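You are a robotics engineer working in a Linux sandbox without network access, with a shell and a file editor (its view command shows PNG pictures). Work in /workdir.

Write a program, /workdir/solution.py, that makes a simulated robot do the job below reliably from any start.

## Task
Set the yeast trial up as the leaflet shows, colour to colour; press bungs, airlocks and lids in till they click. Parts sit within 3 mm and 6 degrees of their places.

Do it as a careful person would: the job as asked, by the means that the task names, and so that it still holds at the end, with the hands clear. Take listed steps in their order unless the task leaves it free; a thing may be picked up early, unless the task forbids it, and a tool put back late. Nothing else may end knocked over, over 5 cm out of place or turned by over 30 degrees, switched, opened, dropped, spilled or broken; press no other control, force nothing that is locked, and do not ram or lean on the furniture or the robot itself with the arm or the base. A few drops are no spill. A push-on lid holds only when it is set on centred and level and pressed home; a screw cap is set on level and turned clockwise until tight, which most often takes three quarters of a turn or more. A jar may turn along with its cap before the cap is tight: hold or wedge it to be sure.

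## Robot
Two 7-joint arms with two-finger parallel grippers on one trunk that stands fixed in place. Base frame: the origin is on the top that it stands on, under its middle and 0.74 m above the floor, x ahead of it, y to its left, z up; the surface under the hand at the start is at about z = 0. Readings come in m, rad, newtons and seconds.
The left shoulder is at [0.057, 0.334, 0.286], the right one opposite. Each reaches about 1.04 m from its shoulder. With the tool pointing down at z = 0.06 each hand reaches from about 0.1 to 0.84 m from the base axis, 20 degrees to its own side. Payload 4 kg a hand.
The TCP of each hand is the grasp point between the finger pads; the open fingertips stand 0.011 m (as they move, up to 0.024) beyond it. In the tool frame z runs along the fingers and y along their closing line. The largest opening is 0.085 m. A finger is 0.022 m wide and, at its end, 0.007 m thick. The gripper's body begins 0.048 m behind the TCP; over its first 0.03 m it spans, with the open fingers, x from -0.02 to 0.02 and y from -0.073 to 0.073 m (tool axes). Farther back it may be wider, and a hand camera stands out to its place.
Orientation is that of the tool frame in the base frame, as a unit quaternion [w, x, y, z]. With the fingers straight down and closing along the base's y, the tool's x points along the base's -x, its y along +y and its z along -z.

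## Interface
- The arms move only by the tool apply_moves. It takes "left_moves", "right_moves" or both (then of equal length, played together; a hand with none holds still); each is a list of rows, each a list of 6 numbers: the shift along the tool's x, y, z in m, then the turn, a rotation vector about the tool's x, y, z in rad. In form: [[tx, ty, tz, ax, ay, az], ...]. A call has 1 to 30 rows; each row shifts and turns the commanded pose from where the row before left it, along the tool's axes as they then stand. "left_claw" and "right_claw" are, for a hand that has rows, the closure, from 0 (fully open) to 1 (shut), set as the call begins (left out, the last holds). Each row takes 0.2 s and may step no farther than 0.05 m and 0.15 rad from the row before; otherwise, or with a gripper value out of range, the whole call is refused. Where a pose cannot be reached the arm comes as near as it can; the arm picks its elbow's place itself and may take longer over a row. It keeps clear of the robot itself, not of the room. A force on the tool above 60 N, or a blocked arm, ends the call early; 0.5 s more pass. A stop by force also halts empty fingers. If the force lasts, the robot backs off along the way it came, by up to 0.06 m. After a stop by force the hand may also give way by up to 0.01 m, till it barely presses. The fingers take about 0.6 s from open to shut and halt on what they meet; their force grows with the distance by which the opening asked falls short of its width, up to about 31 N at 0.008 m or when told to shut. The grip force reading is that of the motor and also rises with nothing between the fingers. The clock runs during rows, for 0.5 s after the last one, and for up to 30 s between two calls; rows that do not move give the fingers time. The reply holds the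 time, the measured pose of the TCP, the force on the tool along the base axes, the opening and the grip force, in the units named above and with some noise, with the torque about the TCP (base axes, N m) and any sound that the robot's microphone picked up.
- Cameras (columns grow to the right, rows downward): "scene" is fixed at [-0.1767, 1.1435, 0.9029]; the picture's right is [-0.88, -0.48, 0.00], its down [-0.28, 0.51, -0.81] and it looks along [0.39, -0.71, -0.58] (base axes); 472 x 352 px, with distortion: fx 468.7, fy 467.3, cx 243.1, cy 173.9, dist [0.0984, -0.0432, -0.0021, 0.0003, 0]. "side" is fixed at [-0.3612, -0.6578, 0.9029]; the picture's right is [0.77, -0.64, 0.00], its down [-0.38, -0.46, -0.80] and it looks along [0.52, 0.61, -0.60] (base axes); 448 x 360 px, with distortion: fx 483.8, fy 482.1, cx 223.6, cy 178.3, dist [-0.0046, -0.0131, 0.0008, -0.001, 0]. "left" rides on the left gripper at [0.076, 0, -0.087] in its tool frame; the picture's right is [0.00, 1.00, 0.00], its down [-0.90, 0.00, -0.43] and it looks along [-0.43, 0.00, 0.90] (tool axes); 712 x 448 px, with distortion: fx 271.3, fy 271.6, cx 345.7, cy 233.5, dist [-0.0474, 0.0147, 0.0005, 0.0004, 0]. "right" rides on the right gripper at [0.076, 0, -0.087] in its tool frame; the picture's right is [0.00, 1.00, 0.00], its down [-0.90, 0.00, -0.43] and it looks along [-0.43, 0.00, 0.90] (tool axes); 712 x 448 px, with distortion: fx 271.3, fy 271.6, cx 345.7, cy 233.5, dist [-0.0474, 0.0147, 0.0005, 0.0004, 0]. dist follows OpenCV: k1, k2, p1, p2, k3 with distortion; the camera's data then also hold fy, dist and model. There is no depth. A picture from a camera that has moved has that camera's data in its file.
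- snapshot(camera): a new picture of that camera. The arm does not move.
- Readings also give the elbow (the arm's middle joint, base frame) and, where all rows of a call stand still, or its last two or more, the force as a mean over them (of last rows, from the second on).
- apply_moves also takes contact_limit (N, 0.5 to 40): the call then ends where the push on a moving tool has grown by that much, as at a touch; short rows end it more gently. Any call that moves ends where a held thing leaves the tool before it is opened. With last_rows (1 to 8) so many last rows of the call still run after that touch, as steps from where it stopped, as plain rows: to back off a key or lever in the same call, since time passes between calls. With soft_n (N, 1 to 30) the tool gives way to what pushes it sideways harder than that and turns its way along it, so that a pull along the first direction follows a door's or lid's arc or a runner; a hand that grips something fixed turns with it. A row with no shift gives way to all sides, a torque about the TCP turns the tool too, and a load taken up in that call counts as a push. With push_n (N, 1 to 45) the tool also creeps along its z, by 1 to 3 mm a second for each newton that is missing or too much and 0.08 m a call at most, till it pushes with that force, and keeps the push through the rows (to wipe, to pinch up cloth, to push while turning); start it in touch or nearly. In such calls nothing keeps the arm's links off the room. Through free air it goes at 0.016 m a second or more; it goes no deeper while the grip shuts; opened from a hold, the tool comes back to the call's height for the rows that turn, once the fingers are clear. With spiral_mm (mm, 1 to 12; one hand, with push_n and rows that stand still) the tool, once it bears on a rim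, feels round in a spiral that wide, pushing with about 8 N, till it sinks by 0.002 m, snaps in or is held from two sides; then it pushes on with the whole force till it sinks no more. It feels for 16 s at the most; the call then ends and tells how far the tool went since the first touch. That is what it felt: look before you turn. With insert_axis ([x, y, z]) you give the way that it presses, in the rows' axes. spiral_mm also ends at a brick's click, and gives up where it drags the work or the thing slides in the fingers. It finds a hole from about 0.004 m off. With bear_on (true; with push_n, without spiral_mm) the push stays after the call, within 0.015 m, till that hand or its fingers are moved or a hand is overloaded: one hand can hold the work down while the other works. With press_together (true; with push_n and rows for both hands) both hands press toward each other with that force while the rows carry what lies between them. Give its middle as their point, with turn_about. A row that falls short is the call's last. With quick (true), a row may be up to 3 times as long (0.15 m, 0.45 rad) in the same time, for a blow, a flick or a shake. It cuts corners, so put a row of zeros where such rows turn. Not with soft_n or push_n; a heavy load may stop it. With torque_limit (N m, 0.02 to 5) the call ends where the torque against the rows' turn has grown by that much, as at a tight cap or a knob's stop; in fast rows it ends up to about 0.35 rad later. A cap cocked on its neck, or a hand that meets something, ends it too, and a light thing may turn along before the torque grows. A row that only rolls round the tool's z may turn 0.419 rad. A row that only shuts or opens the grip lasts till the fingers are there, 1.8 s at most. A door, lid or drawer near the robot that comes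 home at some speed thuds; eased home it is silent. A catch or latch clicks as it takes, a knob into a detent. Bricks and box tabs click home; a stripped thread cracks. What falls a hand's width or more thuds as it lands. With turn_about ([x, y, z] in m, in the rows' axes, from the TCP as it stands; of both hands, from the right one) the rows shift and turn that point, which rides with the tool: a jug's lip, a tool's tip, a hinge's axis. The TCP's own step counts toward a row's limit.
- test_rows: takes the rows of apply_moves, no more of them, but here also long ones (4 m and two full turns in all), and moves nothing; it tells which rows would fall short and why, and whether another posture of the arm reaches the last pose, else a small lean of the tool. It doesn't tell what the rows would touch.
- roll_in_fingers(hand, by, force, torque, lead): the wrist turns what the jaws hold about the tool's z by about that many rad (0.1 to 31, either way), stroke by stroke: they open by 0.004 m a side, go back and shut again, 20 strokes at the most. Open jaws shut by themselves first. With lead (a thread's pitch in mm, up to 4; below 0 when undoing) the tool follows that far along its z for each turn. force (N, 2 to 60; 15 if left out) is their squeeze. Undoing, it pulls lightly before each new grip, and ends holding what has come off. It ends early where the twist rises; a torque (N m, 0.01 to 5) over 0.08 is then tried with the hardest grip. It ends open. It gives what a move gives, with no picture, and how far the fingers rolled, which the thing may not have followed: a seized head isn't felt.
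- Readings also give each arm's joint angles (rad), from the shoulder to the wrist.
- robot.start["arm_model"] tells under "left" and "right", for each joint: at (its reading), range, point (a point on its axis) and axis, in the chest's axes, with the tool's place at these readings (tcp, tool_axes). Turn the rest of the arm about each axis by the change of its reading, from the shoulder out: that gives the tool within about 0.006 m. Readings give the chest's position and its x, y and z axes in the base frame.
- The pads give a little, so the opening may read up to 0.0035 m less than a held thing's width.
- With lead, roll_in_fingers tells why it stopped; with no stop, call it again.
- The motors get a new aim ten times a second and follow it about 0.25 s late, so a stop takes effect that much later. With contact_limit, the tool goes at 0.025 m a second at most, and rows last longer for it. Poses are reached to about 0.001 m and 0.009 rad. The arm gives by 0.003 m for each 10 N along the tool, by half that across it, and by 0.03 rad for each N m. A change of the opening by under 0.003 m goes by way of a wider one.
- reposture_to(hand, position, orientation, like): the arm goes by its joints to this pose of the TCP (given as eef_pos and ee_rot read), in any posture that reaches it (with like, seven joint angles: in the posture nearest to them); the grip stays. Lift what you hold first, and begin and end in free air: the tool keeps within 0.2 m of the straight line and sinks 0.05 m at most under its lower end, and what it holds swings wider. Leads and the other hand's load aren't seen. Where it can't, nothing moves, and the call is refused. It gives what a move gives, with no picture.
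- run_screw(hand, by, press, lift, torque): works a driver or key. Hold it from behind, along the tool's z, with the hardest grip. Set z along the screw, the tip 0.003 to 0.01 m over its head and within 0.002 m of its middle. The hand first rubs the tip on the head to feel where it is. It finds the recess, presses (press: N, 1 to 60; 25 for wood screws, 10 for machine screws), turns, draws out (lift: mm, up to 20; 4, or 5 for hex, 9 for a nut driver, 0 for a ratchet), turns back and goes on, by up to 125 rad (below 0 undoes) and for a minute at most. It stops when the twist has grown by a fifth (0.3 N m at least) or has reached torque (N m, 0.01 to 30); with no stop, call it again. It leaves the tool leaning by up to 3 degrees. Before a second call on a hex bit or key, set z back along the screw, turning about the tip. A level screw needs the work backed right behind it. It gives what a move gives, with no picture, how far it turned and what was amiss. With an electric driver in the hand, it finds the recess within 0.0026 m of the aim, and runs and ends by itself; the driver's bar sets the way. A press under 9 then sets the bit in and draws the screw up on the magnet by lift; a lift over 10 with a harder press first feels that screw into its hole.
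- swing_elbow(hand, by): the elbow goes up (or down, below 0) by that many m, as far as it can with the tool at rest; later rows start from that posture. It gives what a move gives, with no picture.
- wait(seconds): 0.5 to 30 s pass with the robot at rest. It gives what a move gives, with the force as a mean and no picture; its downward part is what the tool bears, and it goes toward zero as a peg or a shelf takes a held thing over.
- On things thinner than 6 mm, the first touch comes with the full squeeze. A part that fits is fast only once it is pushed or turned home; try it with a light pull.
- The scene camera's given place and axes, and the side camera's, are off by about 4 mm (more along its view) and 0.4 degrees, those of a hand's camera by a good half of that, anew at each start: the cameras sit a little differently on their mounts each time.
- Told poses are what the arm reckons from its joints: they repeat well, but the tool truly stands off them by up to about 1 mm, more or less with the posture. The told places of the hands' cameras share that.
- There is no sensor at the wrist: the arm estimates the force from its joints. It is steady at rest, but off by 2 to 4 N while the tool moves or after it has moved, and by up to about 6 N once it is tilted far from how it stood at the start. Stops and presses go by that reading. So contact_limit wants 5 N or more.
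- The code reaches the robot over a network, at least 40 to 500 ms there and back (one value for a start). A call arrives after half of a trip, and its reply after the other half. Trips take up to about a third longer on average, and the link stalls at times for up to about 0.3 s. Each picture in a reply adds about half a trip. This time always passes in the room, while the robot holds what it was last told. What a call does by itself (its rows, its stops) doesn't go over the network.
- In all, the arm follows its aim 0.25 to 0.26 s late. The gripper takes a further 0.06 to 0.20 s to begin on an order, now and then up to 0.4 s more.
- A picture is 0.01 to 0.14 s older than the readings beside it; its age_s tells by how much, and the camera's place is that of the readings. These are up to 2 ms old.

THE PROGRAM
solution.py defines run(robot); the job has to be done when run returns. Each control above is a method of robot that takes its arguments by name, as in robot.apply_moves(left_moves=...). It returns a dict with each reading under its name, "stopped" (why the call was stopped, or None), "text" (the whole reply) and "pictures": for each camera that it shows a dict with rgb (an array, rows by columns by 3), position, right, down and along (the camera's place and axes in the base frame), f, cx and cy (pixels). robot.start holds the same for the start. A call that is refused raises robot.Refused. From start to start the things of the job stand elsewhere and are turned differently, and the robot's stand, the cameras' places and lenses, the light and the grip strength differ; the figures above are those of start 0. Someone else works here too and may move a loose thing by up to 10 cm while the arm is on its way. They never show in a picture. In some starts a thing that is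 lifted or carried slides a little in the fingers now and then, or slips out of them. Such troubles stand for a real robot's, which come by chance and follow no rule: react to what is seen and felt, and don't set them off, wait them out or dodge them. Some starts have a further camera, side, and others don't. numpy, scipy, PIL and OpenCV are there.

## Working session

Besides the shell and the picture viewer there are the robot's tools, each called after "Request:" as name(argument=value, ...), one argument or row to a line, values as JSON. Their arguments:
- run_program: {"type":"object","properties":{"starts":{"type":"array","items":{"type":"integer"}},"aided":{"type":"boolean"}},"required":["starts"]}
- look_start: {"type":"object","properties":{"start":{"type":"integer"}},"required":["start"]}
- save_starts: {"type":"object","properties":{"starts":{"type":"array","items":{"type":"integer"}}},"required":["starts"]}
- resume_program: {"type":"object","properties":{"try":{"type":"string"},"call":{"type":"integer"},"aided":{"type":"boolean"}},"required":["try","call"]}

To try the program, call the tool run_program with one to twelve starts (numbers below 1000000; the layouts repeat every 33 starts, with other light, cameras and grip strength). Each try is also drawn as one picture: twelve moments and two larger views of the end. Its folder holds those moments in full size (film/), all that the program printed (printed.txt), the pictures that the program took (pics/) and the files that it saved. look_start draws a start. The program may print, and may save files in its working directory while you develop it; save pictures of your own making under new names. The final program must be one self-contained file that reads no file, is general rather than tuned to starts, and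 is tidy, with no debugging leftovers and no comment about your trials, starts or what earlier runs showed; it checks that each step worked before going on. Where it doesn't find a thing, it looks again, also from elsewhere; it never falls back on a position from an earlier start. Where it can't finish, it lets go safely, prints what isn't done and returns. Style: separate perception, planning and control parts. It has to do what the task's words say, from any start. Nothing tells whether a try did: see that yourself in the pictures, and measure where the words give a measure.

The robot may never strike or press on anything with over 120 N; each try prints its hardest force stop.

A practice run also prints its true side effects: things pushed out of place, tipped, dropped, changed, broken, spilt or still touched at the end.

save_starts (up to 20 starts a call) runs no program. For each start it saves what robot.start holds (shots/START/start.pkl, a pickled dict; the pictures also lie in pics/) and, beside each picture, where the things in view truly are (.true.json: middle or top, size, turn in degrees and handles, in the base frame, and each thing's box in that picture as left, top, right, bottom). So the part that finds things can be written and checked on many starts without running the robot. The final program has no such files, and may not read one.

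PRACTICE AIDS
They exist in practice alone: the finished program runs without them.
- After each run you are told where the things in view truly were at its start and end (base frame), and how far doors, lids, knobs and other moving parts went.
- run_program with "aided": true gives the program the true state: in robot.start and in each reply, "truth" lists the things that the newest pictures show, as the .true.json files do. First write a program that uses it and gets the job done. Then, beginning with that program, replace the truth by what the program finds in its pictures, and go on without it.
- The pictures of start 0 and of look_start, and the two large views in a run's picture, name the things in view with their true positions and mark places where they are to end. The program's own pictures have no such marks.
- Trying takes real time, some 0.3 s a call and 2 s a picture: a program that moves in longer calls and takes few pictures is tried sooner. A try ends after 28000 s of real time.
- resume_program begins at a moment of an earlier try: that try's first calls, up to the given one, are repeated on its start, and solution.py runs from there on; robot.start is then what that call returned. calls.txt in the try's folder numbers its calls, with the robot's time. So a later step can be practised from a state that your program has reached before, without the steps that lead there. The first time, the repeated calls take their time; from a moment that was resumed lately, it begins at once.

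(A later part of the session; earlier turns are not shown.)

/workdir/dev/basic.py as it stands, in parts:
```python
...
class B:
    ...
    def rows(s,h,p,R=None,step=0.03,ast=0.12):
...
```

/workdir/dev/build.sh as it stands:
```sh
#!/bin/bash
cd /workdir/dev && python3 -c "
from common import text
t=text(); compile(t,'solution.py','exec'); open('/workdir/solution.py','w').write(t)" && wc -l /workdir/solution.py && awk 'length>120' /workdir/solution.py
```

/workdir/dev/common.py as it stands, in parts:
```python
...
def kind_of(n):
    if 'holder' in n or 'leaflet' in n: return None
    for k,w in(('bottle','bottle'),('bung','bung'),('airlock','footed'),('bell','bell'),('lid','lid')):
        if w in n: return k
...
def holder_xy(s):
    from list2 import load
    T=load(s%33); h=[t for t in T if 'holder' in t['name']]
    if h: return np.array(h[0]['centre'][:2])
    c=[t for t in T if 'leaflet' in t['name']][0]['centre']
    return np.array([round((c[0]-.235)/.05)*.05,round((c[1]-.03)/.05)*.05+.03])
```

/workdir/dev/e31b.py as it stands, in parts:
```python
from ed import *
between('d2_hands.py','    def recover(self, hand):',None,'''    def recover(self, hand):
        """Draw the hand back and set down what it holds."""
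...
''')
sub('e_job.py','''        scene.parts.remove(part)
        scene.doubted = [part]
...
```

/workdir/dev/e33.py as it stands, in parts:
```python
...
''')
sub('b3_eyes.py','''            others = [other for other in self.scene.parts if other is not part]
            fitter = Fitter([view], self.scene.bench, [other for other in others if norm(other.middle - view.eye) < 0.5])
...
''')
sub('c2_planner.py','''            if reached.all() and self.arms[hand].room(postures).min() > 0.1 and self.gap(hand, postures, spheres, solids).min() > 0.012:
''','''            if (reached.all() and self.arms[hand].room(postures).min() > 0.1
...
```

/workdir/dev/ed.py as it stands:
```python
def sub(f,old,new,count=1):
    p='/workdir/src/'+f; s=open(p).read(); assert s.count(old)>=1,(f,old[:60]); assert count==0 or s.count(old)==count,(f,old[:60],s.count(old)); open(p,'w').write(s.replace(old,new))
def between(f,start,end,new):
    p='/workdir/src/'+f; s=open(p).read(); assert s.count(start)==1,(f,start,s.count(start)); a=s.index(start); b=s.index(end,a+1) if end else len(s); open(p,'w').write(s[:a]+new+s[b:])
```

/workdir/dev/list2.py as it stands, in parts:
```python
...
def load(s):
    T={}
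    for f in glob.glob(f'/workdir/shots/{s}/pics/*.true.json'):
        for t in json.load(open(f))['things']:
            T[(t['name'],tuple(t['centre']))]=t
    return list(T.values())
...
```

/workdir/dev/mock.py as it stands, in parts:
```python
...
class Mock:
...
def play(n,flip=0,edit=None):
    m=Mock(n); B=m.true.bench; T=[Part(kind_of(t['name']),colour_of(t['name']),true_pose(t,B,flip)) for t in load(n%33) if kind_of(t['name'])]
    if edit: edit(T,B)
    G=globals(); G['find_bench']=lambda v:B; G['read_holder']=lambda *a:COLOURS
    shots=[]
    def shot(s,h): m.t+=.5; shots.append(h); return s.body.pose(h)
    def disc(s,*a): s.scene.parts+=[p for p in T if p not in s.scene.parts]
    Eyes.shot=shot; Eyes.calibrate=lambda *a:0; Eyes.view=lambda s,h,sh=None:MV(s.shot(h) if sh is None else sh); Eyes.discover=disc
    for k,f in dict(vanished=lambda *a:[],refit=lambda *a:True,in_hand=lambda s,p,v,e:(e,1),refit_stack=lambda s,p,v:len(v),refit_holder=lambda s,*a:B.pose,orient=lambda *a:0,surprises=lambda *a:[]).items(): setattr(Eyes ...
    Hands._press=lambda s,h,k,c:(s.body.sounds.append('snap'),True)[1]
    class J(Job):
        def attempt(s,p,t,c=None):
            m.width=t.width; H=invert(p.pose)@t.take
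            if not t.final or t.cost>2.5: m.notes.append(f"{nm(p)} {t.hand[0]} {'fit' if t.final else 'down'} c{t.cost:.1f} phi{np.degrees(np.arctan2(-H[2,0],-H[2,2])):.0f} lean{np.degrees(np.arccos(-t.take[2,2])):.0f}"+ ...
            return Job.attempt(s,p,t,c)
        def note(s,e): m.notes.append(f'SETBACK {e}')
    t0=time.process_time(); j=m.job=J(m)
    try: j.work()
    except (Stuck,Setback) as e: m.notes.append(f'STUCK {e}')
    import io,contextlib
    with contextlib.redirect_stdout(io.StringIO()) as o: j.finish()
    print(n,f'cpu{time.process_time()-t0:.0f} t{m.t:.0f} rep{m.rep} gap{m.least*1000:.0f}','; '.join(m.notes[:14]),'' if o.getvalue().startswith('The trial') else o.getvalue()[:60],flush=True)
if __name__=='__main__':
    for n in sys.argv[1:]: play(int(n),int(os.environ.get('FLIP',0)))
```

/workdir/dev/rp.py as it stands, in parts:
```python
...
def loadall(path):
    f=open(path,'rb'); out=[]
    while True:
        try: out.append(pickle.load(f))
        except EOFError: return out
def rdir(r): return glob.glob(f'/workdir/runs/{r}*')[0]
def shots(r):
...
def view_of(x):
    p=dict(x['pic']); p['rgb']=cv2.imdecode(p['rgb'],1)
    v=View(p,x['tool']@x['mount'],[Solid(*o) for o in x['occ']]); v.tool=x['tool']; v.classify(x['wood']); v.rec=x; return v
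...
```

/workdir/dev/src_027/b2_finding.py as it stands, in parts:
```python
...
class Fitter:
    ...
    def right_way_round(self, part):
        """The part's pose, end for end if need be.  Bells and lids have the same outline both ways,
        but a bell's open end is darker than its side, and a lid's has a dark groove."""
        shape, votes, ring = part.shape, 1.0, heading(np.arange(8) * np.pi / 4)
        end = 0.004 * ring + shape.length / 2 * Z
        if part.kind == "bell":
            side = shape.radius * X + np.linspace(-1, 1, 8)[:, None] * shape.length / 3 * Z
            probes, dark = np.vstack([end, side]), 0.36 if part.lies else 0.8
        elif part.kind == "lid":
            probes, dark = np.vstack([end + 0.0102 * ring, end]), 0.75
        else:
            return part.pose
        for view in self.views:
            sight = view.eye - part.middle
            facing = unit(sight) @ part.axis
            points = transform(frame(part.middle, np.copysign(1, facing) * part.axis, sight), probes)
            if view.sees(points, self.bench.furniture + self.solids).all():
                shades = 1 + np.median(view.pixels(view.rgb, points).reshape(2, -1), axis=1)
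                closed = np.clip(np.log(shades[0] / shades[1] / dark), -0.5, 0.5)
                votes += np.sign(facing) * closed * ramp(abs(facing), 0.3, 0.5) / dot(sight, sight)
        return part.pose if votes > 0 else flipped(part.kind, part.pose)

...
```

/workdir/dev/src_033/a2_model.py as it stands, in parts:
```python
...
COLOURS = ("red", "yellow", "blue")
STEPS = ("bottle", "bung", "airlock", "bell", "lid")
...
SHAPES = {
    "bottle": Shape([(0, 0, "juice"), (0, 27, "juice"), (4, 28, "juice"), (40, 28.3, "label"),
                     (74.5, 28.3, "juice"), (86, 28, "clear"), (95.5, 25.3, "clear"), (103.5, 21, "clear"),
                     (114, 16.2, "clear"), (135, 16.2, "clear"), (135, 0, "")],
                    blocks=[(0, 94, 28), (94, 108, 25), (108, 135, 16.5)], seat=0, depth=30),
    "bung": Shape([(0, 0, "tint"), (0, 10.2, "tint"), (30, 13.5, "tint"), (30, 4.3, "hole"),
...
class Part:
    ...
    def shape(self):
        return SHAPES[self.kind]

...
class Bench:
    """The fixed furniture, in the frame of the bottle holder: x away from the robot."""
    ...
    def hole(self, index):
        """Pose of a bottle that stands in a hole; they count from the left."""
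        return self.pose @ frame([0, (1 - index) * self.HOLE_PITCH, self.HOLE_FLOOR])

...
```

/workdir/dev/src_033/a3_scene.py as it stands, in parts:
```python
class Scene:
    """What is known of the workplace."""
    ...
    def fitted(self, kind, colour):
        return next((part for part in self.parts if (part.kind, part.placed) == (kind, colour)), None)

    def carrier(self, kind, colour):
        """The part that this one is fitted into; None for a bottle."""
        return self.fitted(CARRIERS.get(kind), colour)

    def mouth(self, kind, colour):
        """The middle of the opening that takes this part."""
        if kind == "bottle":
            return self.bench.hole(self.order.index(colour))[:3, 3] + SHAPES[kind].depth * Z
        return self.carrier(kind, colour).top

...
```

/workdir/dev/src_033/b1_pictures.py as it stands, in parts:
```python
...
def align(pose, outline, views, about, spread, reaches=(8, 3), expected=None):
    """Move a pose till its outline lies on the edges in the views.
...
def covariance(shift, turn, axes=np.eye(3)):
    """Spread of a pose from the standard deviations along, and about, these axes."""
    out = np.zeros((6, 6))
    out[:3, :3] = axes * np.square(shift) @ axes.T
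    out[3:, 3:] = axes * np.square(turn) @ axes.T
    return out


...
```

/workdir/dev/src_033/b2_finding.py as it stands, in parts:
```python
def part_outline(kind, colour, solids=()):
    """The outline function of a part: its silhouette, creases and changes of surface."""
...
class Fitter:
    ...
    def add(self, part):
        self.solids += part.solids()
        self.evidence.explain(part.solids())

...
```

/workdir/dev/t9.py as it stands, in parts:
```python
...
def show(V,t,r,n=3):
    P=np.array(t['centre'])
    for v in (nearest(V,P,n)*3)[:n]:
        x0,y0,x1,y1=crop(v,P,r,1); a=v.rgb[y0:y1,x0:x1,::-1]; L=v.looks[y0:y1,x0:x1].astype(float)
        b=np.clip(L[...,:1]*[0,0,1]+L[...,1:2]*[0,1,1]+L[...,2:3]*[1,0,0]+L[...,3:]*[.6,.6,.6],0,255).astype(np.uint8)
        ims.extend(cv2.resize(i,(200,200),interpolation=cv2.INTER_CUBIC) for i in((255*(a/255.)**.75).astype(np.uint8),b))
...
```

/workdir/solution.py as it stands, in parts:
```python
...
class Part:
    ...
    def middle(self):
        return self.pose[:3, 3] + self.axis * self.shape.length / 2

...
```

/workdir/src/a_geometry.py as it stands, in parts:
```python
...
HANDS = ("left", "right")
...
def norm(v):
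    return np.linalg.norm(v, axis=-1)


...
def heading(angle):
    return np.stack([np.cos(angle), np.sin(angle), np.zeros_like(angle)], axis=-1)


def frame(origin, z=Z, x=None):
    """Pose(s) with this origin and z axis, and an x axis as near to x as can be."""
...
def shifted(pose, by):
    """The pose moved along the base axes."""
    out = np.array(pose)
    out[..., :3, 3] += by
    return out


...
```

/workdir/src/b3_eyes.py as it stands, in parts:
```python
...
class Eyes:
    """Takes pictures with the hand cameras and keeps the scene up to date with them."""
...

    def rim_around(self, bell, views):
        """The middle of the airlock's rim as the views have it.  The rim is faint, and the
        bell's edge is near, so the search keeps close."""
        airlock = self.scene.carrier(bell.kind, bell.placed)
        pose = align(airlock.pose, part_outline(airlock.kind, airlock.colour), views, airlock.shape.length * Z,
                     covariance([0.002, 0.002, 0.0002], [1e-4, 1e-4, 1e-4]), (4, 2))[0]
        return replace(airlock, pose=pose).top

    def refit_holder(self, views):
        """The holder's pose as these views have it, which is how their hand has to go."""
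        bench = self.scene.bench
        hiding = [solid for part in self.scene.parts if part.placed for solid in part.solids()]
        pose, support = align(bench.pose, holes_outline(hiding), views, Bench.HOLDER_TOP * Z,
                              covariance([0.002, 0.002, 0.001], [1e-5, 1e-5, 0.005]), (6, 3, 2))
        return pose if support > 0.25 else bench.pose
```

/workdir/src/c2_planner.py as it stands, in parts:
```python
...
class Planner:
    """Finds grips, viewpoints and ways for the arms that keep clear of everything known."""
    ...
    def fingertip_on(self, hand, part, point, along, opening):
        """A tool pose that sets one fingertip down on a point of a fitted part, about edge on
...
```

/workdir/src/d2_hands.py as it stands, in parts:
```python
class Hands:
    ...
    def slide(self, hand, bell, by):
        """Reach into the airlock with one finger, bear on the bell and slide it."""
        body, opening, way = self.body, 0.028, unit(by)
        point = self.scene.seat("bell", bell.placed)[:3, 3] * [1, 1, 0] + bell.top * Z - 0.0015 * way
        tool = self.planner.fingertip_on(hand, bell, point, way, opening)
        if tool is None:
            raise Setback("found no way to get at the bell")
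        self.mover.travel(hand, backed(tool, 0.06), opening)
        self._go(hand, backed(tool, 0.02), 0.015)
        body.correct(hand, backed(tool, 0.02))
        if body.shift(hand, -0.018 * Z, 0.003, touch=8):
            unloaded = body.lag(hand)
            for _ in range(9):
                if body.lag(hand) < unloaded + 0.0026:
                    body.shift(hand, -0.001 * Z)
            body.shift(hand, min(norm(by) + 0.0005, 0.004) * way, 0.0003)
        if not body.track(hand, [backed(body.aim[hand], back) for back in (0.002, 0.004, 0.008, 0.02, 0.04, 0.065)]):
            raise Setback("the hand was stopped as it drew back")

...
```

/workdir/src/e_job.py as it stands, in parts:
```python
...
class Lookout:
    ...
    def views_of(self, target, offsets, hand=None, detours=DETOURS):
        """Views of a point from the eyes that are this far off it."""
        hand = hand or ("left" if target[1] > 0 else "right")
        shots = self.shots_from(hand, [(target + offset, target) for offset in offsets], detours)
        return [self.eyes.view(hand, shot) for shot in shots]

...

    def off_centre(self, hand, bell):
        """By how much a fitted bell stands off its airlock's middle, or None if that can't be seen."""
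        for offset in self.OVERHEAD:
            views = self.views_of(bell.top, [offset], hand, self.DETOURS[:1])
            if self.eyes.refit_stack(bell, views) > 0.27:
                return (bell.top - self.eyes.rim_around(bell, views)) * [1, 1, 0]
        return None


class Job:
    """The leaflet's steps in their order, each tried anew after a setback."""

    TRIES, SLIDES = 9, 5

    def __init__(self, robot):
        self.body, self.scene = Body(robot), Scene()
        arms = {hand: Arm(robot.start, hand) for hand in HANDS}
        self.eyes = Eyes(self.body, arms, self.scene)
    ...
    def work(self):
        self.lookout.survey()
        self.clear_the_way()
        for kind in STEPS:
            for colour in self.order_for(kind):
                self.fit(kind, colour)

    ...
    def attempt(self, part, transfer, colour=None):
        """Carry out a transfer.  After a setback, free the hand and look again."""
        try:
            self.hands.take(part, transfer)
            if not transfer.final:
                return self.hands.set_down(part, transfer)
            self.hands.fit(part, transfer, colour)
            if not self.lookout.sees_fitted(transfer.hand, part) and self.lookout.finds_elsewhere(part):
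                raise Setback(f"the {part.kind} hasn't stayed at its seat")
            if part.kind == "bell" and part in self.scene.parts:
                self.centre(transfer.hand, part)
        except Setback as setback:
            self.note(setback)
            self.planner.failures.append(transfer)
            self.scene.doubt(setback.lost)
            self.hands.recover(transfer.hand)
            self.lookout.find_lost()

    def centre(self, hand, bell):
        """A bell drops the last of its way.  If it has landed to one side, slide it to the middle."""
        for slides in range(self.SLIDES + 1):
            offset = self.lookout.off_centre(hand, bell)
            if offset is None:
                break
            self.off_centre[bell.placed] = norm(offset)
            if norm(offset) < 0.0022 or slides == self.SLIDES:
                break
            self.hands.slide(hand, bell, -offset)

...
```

View /workdir/dev/a.png

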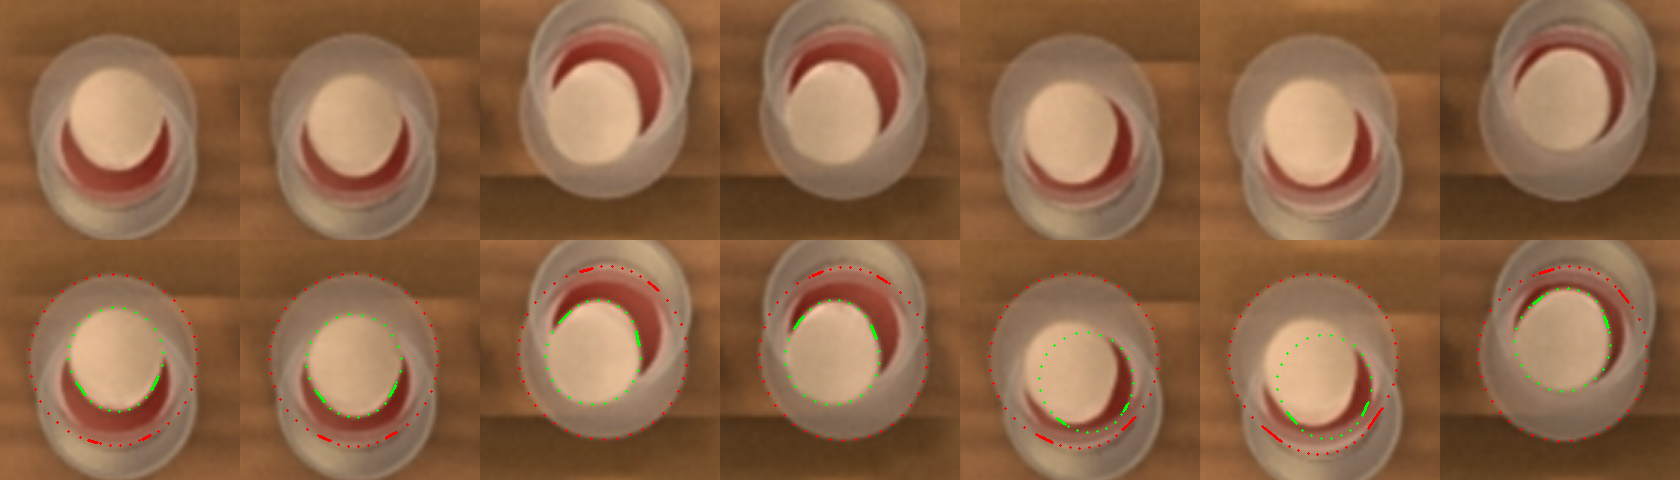

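```bash
cd /workdir/dev; export OPENBLAS_NUM_THREADS=1; python - <<'E'
from ed import *
between('b3_eyes.py','    def rim_around(self','    def refit_holder(self','''    def off_centre(self, bell, views):
        """By how much a fitted bell stands off the middle of its airlock's rim, in views from
        above; None if it doesn't show.  Other edges are near, so each search keeps close."""
        airlock = self.scene.carrier(bell.kind, bell.placed)
        spread = covariance([0.002, 0.002, 0.0002], [1e-4, 1e-4, 1e-4])

        def fit(part, start):
            pose, support = align(start, part_outline(part.kind, part.colour), views, Z * 0, spread, (4, 2))
            return support, replace(part, pose=pose).top
        seat = frame(airlock.top * [1, 1, 0] + (Bench.HOLE_FLOOR + bell.shape.seat) * Z)
        starts = shifted(seat, np.vstack([0 * Z, 0.003 * heading(np.arange(6) * np.pi / 3)]))
        support, top = max((fit(bell, start) for start in starts), key=lambda result: result[0])
        return (top - fit(airlock, airlock.pose)[1]) * [1, 1, 0] if support > 0.45 else None

''')
sub('b3_eyes.py','views, Z * 0, spread','views, np.zeros(3), spread')
between('e_job.py','    def off_centre(self','class Job:','''    def off_centre(self, hand, bell):
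        """By how much a fitted bell stands off its airlock's middle, or None if that can't be seen."""
        for eye in self.OVERHEAD:
            offset = self.eyes.off_centre(bell, self.views_of(bell.top, [eye], hand, self.DETOURS[:1]))
            if offset is not None:
                return offset
        return None


''')
sub('d2_hands.py','''point = self.scene.seat("bell", bell.placed)[:3, 3] * [1, 1, 0] + bell.top * Z - 0.0015 * way''','''point = self.scene.mouth(bell.kind, bell.placed) * [1, 1, 0] + bell.top * Z - 0.0015 * way''')
E
grep -n "def shifted" -A8 ../src/a_geometry.py
cat > t95.py <<'E'
from rp import *
D=pickle.load(open('bellviews.pkl','rb')); rows=[]
R=loadall(rdir('046')+'/shots.pkl')+loadall(rdir('047')+'/shots.pkl')
for x in R:
    T={kind_of(t['name']):t for t in x['truth'] if norm(np.array([.349,.072])-t['centre'][:2])<.02}
    D.append(('046',x,np.array([.349,.072,.222]),(np.array(T['bell']['centre'])-T['airlock']['centre'])[:2]*1000))
for name,x,top,true in D:
    v=view_of(x); sc=Scene(); sc.bench=Bench(x['bench']); sc.parts=[Part(*p) for p in x['parts']]; e=Eyes(None,None,sc)
    bell=min((p for p in sc.parts if p.kind=='bell' and p.placed),key=lambda p:norm(p.top-top))
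    o=e.off_centre(bell,[v])
    if o is None: print('none',name); continue
    rows.append([*true,*(o[:2]*1000)])
A=np.array(rows); np.set_printoptions(precision=2,suppress=True,linewidth=200)
k=2;E=A[:,k:k+2]-A[:,:2]; print(E[:117].mean(0),E[:117].std(0),np.sort(norm(E[:117]))[-6:],'046',E[117:].mean(0),E[117:].std(0),np.sort(norm(E[117:]))[-6:]); print(np.sort(norm(A[:117,2:]))[-10:]); print(e.off_centre(bell,[]))
E
python t95.py
```

```text
68:def shifted(pose, by):
69-    """The pose moved along the base axes."""
70-    out = np.array(pose)
71-    out[..., :3, 3] += by
72-    return out
73-
74-
75-def backed(pose, distance):
76-    """The pose drawn back along its own z axis."""Traceback (most recent call last):
  File "/workdir/dev/t95.py", line 10, in <module>
    o=e.off_centre(bell,[v])
  File "<src>", line 1164, in off_centre
    starts = shifted(seat, np.vstack([0 * Z, 0.003 * heading(np.arange(6) * np.pi / 3)]))
  File "<src>", line 71, in shifted
    out[..., :3, 3] += by
ValueError: non-broadcastable output operand with shape (3,) doesn't match the broadcast shape (7,3)
```

```bash
cd /workdir/dev; export OPENBLAS_NUM_THREADS=1; python - <<'E'
from ed import *
sub('b3_eyes.py','''        starts = shifted(seat, np.vstack([0 * Z, 0.003 * heading(np.arange(6) * np.pi / 3)]))
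''','''        starts = [seat] + [shifted(seat, 0.003 * way) for way in heading(np.arange(6) * np.pi / 3)]
''')
E
python t95.py
```

```text
[-0.16 -0.07] [0.45 0.4 ] [1.08 1.1  1.13 1.14 1.18 1.39] 046 [-0.57  0.45] [0.47 0.35] [1.17 1.17 1.29 1.37 1.39 1.41]
[1.6  1.63 1.63 1.71 1.97 2.24 2.27 2.31 2.44 3.01]
None
```

```bash
cd /workdir/dev; export OPENBLAS_NUM_THREADS=1; python - <<'E'
from ed import *
sub('e_job.py','''            if part.kind == "bell" and part in self.scene.parts:''','''            if part.kind == "bell":''')
sub('e_job.py','''            if norm(offset) < 0.0022 or slides == self.SLIDES:
                break
''','''            if norm(offset) < 0.0023 or slides == self.SLIDES:
                break
            print(f"The {bell.placed} bell stands {1000 * norm(offset):.1f} mm off the middle.")
''')
s=open('mock.py').read()
if 'off_centre' not in s:
    s=s.replace("orient=lambda *a:0,","orient=lambda *a:0,off_centre=lambda s,b,v:(None if not v else 0*Z if hasattr(b,'slid') else (setattr(b,'slid',1),.003*heading(np.random.uniform(0,6.3)))[1]),")
    s=s.replace("    try: j.work()\n","    import io,contextlib\n    try:\n        with contextlib.redirect_stdout(io.StringIO()): j.work()\n")
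    open('mock.py','w').write(s)
E
./build.sh; python -m pyflakes ../solution.py 2>&1 | head; diff solution_033.py ../solution.py | head -330; (timeout 400 python mock.py 1 2 4 > m1.out 2>&1 &) ; timeout 400 python mock.py 6 8 10; sleep 8; cat m1.out
```

```text
2552 /workdir/solution.py
python3.13: No module named pyflakes
7a8
> import contextlib
1152a1154,1167
>     def off_centre(self, bell, views):
>         """By how much a fitted bell stands off the middle of its airlock's rim, in views from
>         above; None if it doesn't show.  Other edges are near, so each search keeps close."""
>         airlock = self.scene.carrier(bell.kind, bell.placed)
>         spread = covariance([0.002, 0.002, 0.0002], [1e-4, 1e-4, 1e-4])
> 
>         def fit(part, start):
>             pose, support = align(start, part_outline(part.kind, part.colour), views, np.zeros(3), spread, (4, 2))
>             return support, replace(part, pose=pose).top
>         seat = frame(airlock.top * [1, 1, 0] + (Bench.HOLE_FLOOR + bell.shape.seat) * Z)
>         starts = [seat] + [shifted(seat, 0.003 * way) for way in heading(np.arange(6) * np.pi / 3)]
>         support, top = max((fit(bell, start) for start in starts), key=lambda result: result[0])
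>         return (top - fit(airlock, airlock.pose)[1]) * [1, 1, 0] if support > 0.45 else None
> 
1308c1323
< PAD_WIDTH, PAD_LENGTH = 0.022, 0.037
---
> PAD_WIDTH, PAD_LENGTH, PAD_THICKNESS = 0.022, 0.037, 0.007
1425a1441,1453
>     def swings_clear(self, hand, start, end, spheres, solids):
>         """Whether the arm may go by its joints in one call.  It would leave the planned way where
>         that strays far from the straight line, and to make the tilt of a load change evenly."""
>         arm, path = self.arms[hand], self.joint_line(hand, start, end, 0.015)
>         poses = arm.forward(path)[0]
>         points, even = poses[:, :3, 3], np.linspace(poses[0], poses[-1], len(poses))
>         if norm(points - even[:, :3, 3]).max() > 0.19 or points[:, 2].min() < even[:, 2, 3].min() - 0.045:
>             return False
>         ups = dot(poses[:, :3, :3], even[:, None, 2, :3])
>         levelled = turned(poses, unit(np.cross(ups, Z)) * angle_between(ups, Z)[:, None], points)
>         planned, real = (self.gap(hand, q, spheres, solids) for q in (path, arm.solve(path, levelled)[0]))
>         return np.all(real > np.minimum(0.02, planned - 0.003))
> 
1698,1706c1726,1728
<     def pinch(self, part):
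<         """A hand, a tool pose and an opening by which the pads' corners take a fitted part
<         from the side, between its carrier and what it carries."""
<         height, beyond = PINCHES[part.kind]
<         hold = frame(np.zeros(3), -X - Z, X - Z)
<         corner = height * Z - beyond * X
<         hold = backed(shifted(hold, corner + PAD_WIDTH / 2 * hold[:3, 0]), fingertip_reach(2 * part.shape.radius))
<         tools = (frame(part.pose[:3, 3]) @ self.SPINS @ (hold @ spins(2))[:, None]).reshape(-1, 4, 4)
<         opening, best, most = 2 * part.shape.radius + 0.022, (None, None), 0.01
---
>     def freest(self, hands, tools, opening, part):
>         """Of these hands and these tool poses at a fitted part, the pair with the most room, or None."""
>         best, most = None, 0.01
1708,1709c1730,1731
<         for hand, arm in self.arms.items():
<             solids, margins = self.surroundings(hand, self.scene.stack(part.middle)), []
---
>         for hand in hands:
>             arm, solids, margins = self.arms[hand], self.surroundings(hand, self.scene.stack(part.middle)), []
1716c1738,1759
<         return *best, opening
---
>         return best
> 
>     def pinch(self, part, opening):
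>         """A hand and a tool pose by which the pads' corners take a fitted part from the side,
>         between its carrier and what it carries; or None."""
>         height, beyond = PINCHES[part.kind]
>         hold = frame(np.zeros(3), -X - Z, X - Z)
>         corner = height * Z - beyond * X
>         hold = backed(shifted(hold, corner + PAD_WIDTH / 2 * hold[:3, 0]), fingertip_reach(2 * part.shape.radius))
>         tools = (frame(part.pose[:3, 3]) @ self.SPINS @ (hold @ spins(2))[:, None]).reshape(-1, 4, 4)
>         return self.freest(HANDS, tools, opening, part)
> 
>     def fingertip_on(self, hand, part, point, along, opening):
>         """A tool pose that sets one fingertip down on a point of a fitted part, about edge on
>         to a direction; or None."""
>         tips = [frame([0, side * (opening + PAD_THICKNESS) / 2, fingertip_reach(opening)]) for side in (1, -1)]
>         for yaw in (0, 0.5, -0.5):
>             ends = turned(frame(point, -Z, along), yaw * Z, point) @ spins(2)
>             found = self.freest([hand], np.concatenate([ends @ invert(tip) for tip in tips]), opening, part)
>             if found:
>                 return found[1]
>         return None
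1720a1764,1769
>     def may_roll_away(self, part):
>         """Whether a jolt could roll the part off the board's edge and under the leaflet's stand."""
>         bench = self.scene.bench
>         on_board = part.middle[2] > part.shape.radius + bench.BOARD_TOP / 2
>         return part.lies and on_board and bench.stand[0].distance(part.middle * [1, 1, 0] + 0.09 * Z) < 0.055
> 
1932,1939c1981,1989
<     def swing(self, hand, pose, posture, halvings=2):
<         """Go by the joints; in halves, if the whole way is refused.  Tells whether it arrived."""
<         try:
<             return self.body.reposture(hand, pose, posture)
<         except self.body.robot.Refused:
<             half = (self.body.joints(hand) + posture) / 2
<             ends = (self.planner.arms[hand].forward(half)[0][0], half), (pose, posture)
<             return halvings > 0 and all(self.swing(hand, *end, halvings - 1) for end in ends)
---
>     def swing(self, hand, pose, posture, halvings=3):
>         """Go by the joints; in halves, if the whole way is unsafe or refused.  Tells whether it arrived."""
>         start = self.body.joints(hand)
>         if not halvings or self.planner.swings_clear(hand, start, posture, self.spheres(hand), self.surroundings(hand)):
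>             with contextlib.suppress(self.body.robot.Refused):
>                 return self.body.reposture(hand, pose, posture)
>         half = (start + posture) / 2
>         ends = (self.planner.arms[hand].forward(half)[0][0], half), (pose, posture)
>         return halvings > 0 and all(self.swing(hand, *end, halvings - 1) for end in ends)
1942,1945c1992,2000
<         """Work the measured pose onto the goal, against friction in the joints."""
<         for _ in range(4):
<             distance, angle = separation(self.body.pose(hand), goal)
<             if distance < 0.0004 and angle < 0.012:
---
>         """Bring the held part's foot to where it is with the tool at the goal, and see that it stays.
>         The joints stick and slip, so each step makes up for half of what is missing."""
>         body, foot, calm = self.body, self.loads[hand][1][:, 3], 0
>         if separation(body.pose(hand), goal)[1] > 0.012:
>             body.correct(hand, goal)
>         for _ in range(7):
>             missing = ((goal - body.pose(hand)) @ foot)[:3]
>             calm = calm + 1 if norm(missing * [1, 1, 0.4]) < 0.00045 else 0
>             if calm == 2:
1947c2002
<             self.body.correct(hand, goal)
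---
>             body.shift(hand, missing * (0 if calm else 0.5))
2153,2155c2208,2210
<         body, clicks = self.body, self.body.heard("snap")
<         hand, tool, opening = self.planner.pinch(part)
<         if hand is None:
---
>         body, clicks, opening = self.body, self.body.heard("snap"), 2 * part.shape.radius + 0.022
>         pinch = self.planner.pinch(part, opening)
>         if pinch is None:
2156a2212
>         hand, tool = pinch
2169a2226,2244
>     def slide(self, hand, bell, by):
>         """Reach into the airlock with one finger, bear on the bell and slide it."""
>         body, opening, way = self.body, 0.028, unit(by)
>         point = self.scene.mouth(bell.kind, bell.placed) * [1, 1, 0] + bell.top * Z - 0.0015 * way
>         tool = self.planner.fingertip_on(hand, bell, point, way, opening)
>         if tool is None:
>             raise Setback("found no way to get at the bell")
>         self.mover.travel(hand, backed(tool, 0.06), opening)
>         self._go(hand, backed(tool, 0.02), 0.015)
>         body.correct(hand, backed(tool, 0.02))
>         if body.shift(hand, -0.018 * Z, 0.003, touch=8):
>             unloaded = body.lag(hand)
>             for _ in range(9):
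>                 if body.lag(hand) < unloaded + 0.0026:
>                     body.shift(hand, -0.001 * Z)
>             body.shift(hand, min(norm(by) + 0.0005, 0.004) * way, 0.0003)
>         if not body.track(hand, [backed(body.aim[hand], back) for back in (0.002, 0.004, 0.008, 0.02, 0.04, 0.065)]):
>             raise Setback("the hand was stopped as it drew back")
> 
2211a2287,2288
>     # Eyes for checking on a fitted part, from its top.
>     OVERHEAD, SLANTING = [(-0.02, 0, 0.17), (-0.04, 0, 0.14)], [(-0.1, 0.06, 0.15), (-0.1, -0.06, 0.15)]
2305d2381
<         offsets = np.array([(-0.02, 0, 0.17), (-0.04, 0, 0.14), (-0.1, 0.06, 0.15), (-0.1, -0.06, 0.15)])
2307c2383,2391
<                    for side in (hand, other_hand(hand)) for offset in offsets)
---
>                    for side in (hand, other_hand(hand)) for offset in self.OVERHEAD + self.SLANTING)
> 
>     def off_centre(self, hand, bell):
>         """By how much a fitted bell stands off its airlock's middle, or None if that can't be seen."""
>         for eye in self.OVERHEAD:
>             offset = self.eyes.off_centre(bell, self.views_of(bell.top, [eye], hand, self.DETOURS[:1]))
>             if offset is not None:
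>                 return offset
>         return None
2313c2397
<     TRIES = 9
---
>     TRIES, SLIDES = 9, 5
2322a2407
>         self.off_centre = {}    # for each stack, how far its bell stands off the middle
2337,2338c2422,2424
<         """Move into the open those parts that would be hard to get at once the bottles stand."""
<         tried = []
---
>         """Move into the open first the parts that may roll out of reach, and then those
>         that would be hard to get at once the bottles stand."""
>         tried, risks = [], (self.planner.may_roll_away, self.planner.gets_shut_in)
2341c2427,2428
<             part = next(filter(self.planner.gets_shut_in, sorted(parts, key=lambda part: part.shape.long)), None)
---
>             parts.sort(key=lambda part: part.shape.long)
>             part = next((part for at_risk in risks for part in parts if at_risk(part)), None)
2399a2487,2488
>             if part.kind == "bell":
>                 self.centre(transfer.hand, part)
2406a2496,2507
>     def centre(self, hand, bell):
>         """A bell drops the last of its way.  If it has landed to one side, slide it to the middle."""
>         for slides in range(self.SLIDES + 1):
>             offset = self.lookout.off_centre(hand, bell)
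>             if offset is None:
>                 break
>             self.off_centre[bell.placed] = norm(offset)
>             if norm(offset) < 0.0023 or slides == self.SLIDES:
>                 break
>             print(f"The {bell.placed} bell stands {1000 * norm(offset):.1f} mm off the middle.")
>             self.hands.slide(hand, bell, -offset)
> 
2414c2515
<         for stack, kind in itertools.product((colour, colour, *COLOURS), Hands.PRESSES):
---
>         for kind, stack in itertools.product(2 * list(Hands.PRESSES), (colour, *COLOURS)):
2438a2540
>         undone += [f"centring the {colour} bell" for colour, offset in self.off_centre.items() if offset > 0.003]
6 cpu56 t740 rep5 gap12  
8 cpu72 t916 rep15 gap21 --bell r down c0.2 phi15 lean15; b-lid l down c0.7 phi30 lean30; r-airlock r down c2.7 phi110 lean20; y-lid r down c1.8 phi-15 lean14; r-lid r down c2.2 phi45 lean31 
10 cpu64 t728 rep5 gap26  
1 cpu63 t810 rep10 gap22 r-airlock r down c2.6 phi-60 lean30 
2 cpu73 t825 rep14 gap25 --bell l down c0.1 phi15 lean15; b-airlock l down c3.0 phi90 lean15; SETBACK found no way to get at the bell 
```

```bash
cd /workdir/dev; export OPENBLAS_NUM_THREADS=1; python - <<'E'
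from ed import *
sub('c2_planner.py','for yaw in (0, 0.5, -0.5):','for yaw in (0, 0.4, -0.4, 0.8, -0.8, 1.2, -1.2):')
sub('c2_planner.py','''of a fitted part, about edge on
        to a direction; or None."""''','''of a fitted part, as nearly
        edge on to a direction as there is room for; or None."""''')
E
cat > t97.py <<'E'
from mock import *
m=Mock(2); seen=set()
for n in range(33):
    o=tuple(np.round(holder_xy(n),3))
    if o in seen: continue
    seen.add(o); sc=Scene(); sc.bench=Bench(frame([*o,0]))
    sc.parts=[Part(k,c,shifted(sc.bench.hole(i),SHAPES[k].seat*Z),c) for i,c in enumerate(COLOURS) for k in STEPS[:4]]
    pl=Planner(m.arms,sc); res=[]
    for c in COLOURS:
        b=sc.fitted('bell',c)
        for h in HANDS: res.append(c[0]+h[0]+str(sum(pl.fingertip_on(h,b,b.top,heading(a),.028) is not None for a in np.arange(4)*np.pi/4)))
    print(o,*res)
E
python t97.py; ./build.sh
```

```text
(np.float64(0.4), np.float64(0.13)) rl4 rr0 yl4 yr4 bl4 br4
(np.float64(0.35), np.float64(-0.12)) rl4 rr4 yl4 yr4 bl4 br4
(np.float64(0.4), np.float64(-0.17)) rl4 rr4 yl4 yr4 bl0 br4
(np.float64(0.35), np.float64(-0.02)) rl4 rr4 yl4 yr4 bl4 br4
(np.float64(0.4), np.float64(0.03)) rl4 rr4 yl4 yr4 bl4 br4
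(np.float64(0.35), np.float64(0.13)) rl4 rr4 yl4 yr4 bl4 br4
(np.float64(0.4), np.float64(0.18)) rl4 rr0 yl4 yr4 bl4 br4
(np.float64(0.4), np.float64(0.08)) rl4 rr4 yl4 yr4 bl4 br4
(np.float64(0.4), np.float64(-0.07)) rl4 rr4 yl4 yr4 bl4 br4
(np.float64(0.35), np.float64(0.08)) rl4 rr4 yl4 yr4 bl4 br4
(np.float64(0.35), np.float64(0.18)) rl4 rr0 yl4 yr4 bl4 br4
(np.float64(0.35), np.float64(0.03)) rl4 rr4 yl4 yr4 bl4 br4
2552 /workdir/solution.py
```

```bash
cd /workdir; cp solution.py dev/solution_048.py; rm -rf dev/src_048; cp -r src dev/src_048; head -c 600 solution.py
```

```text
"""Set up the yeast trial: bottles, bungs, airlocks, bells and lids, colour to colour.

The file has five parts: geometry and the model of the workplace, perception,
planning, control, and the job itself.  Lengths are in metres and poses are
4 x 4 matrices in the base frame.  A part's frame has its origin at the end that
points down in the finished trial, and its z axis points to the other end.
"""
import contextlib
import functools
import heapq
import itertools
from dataclasses import dataclass, field, replace

import cv2
import numpy as np

# =================================================
```

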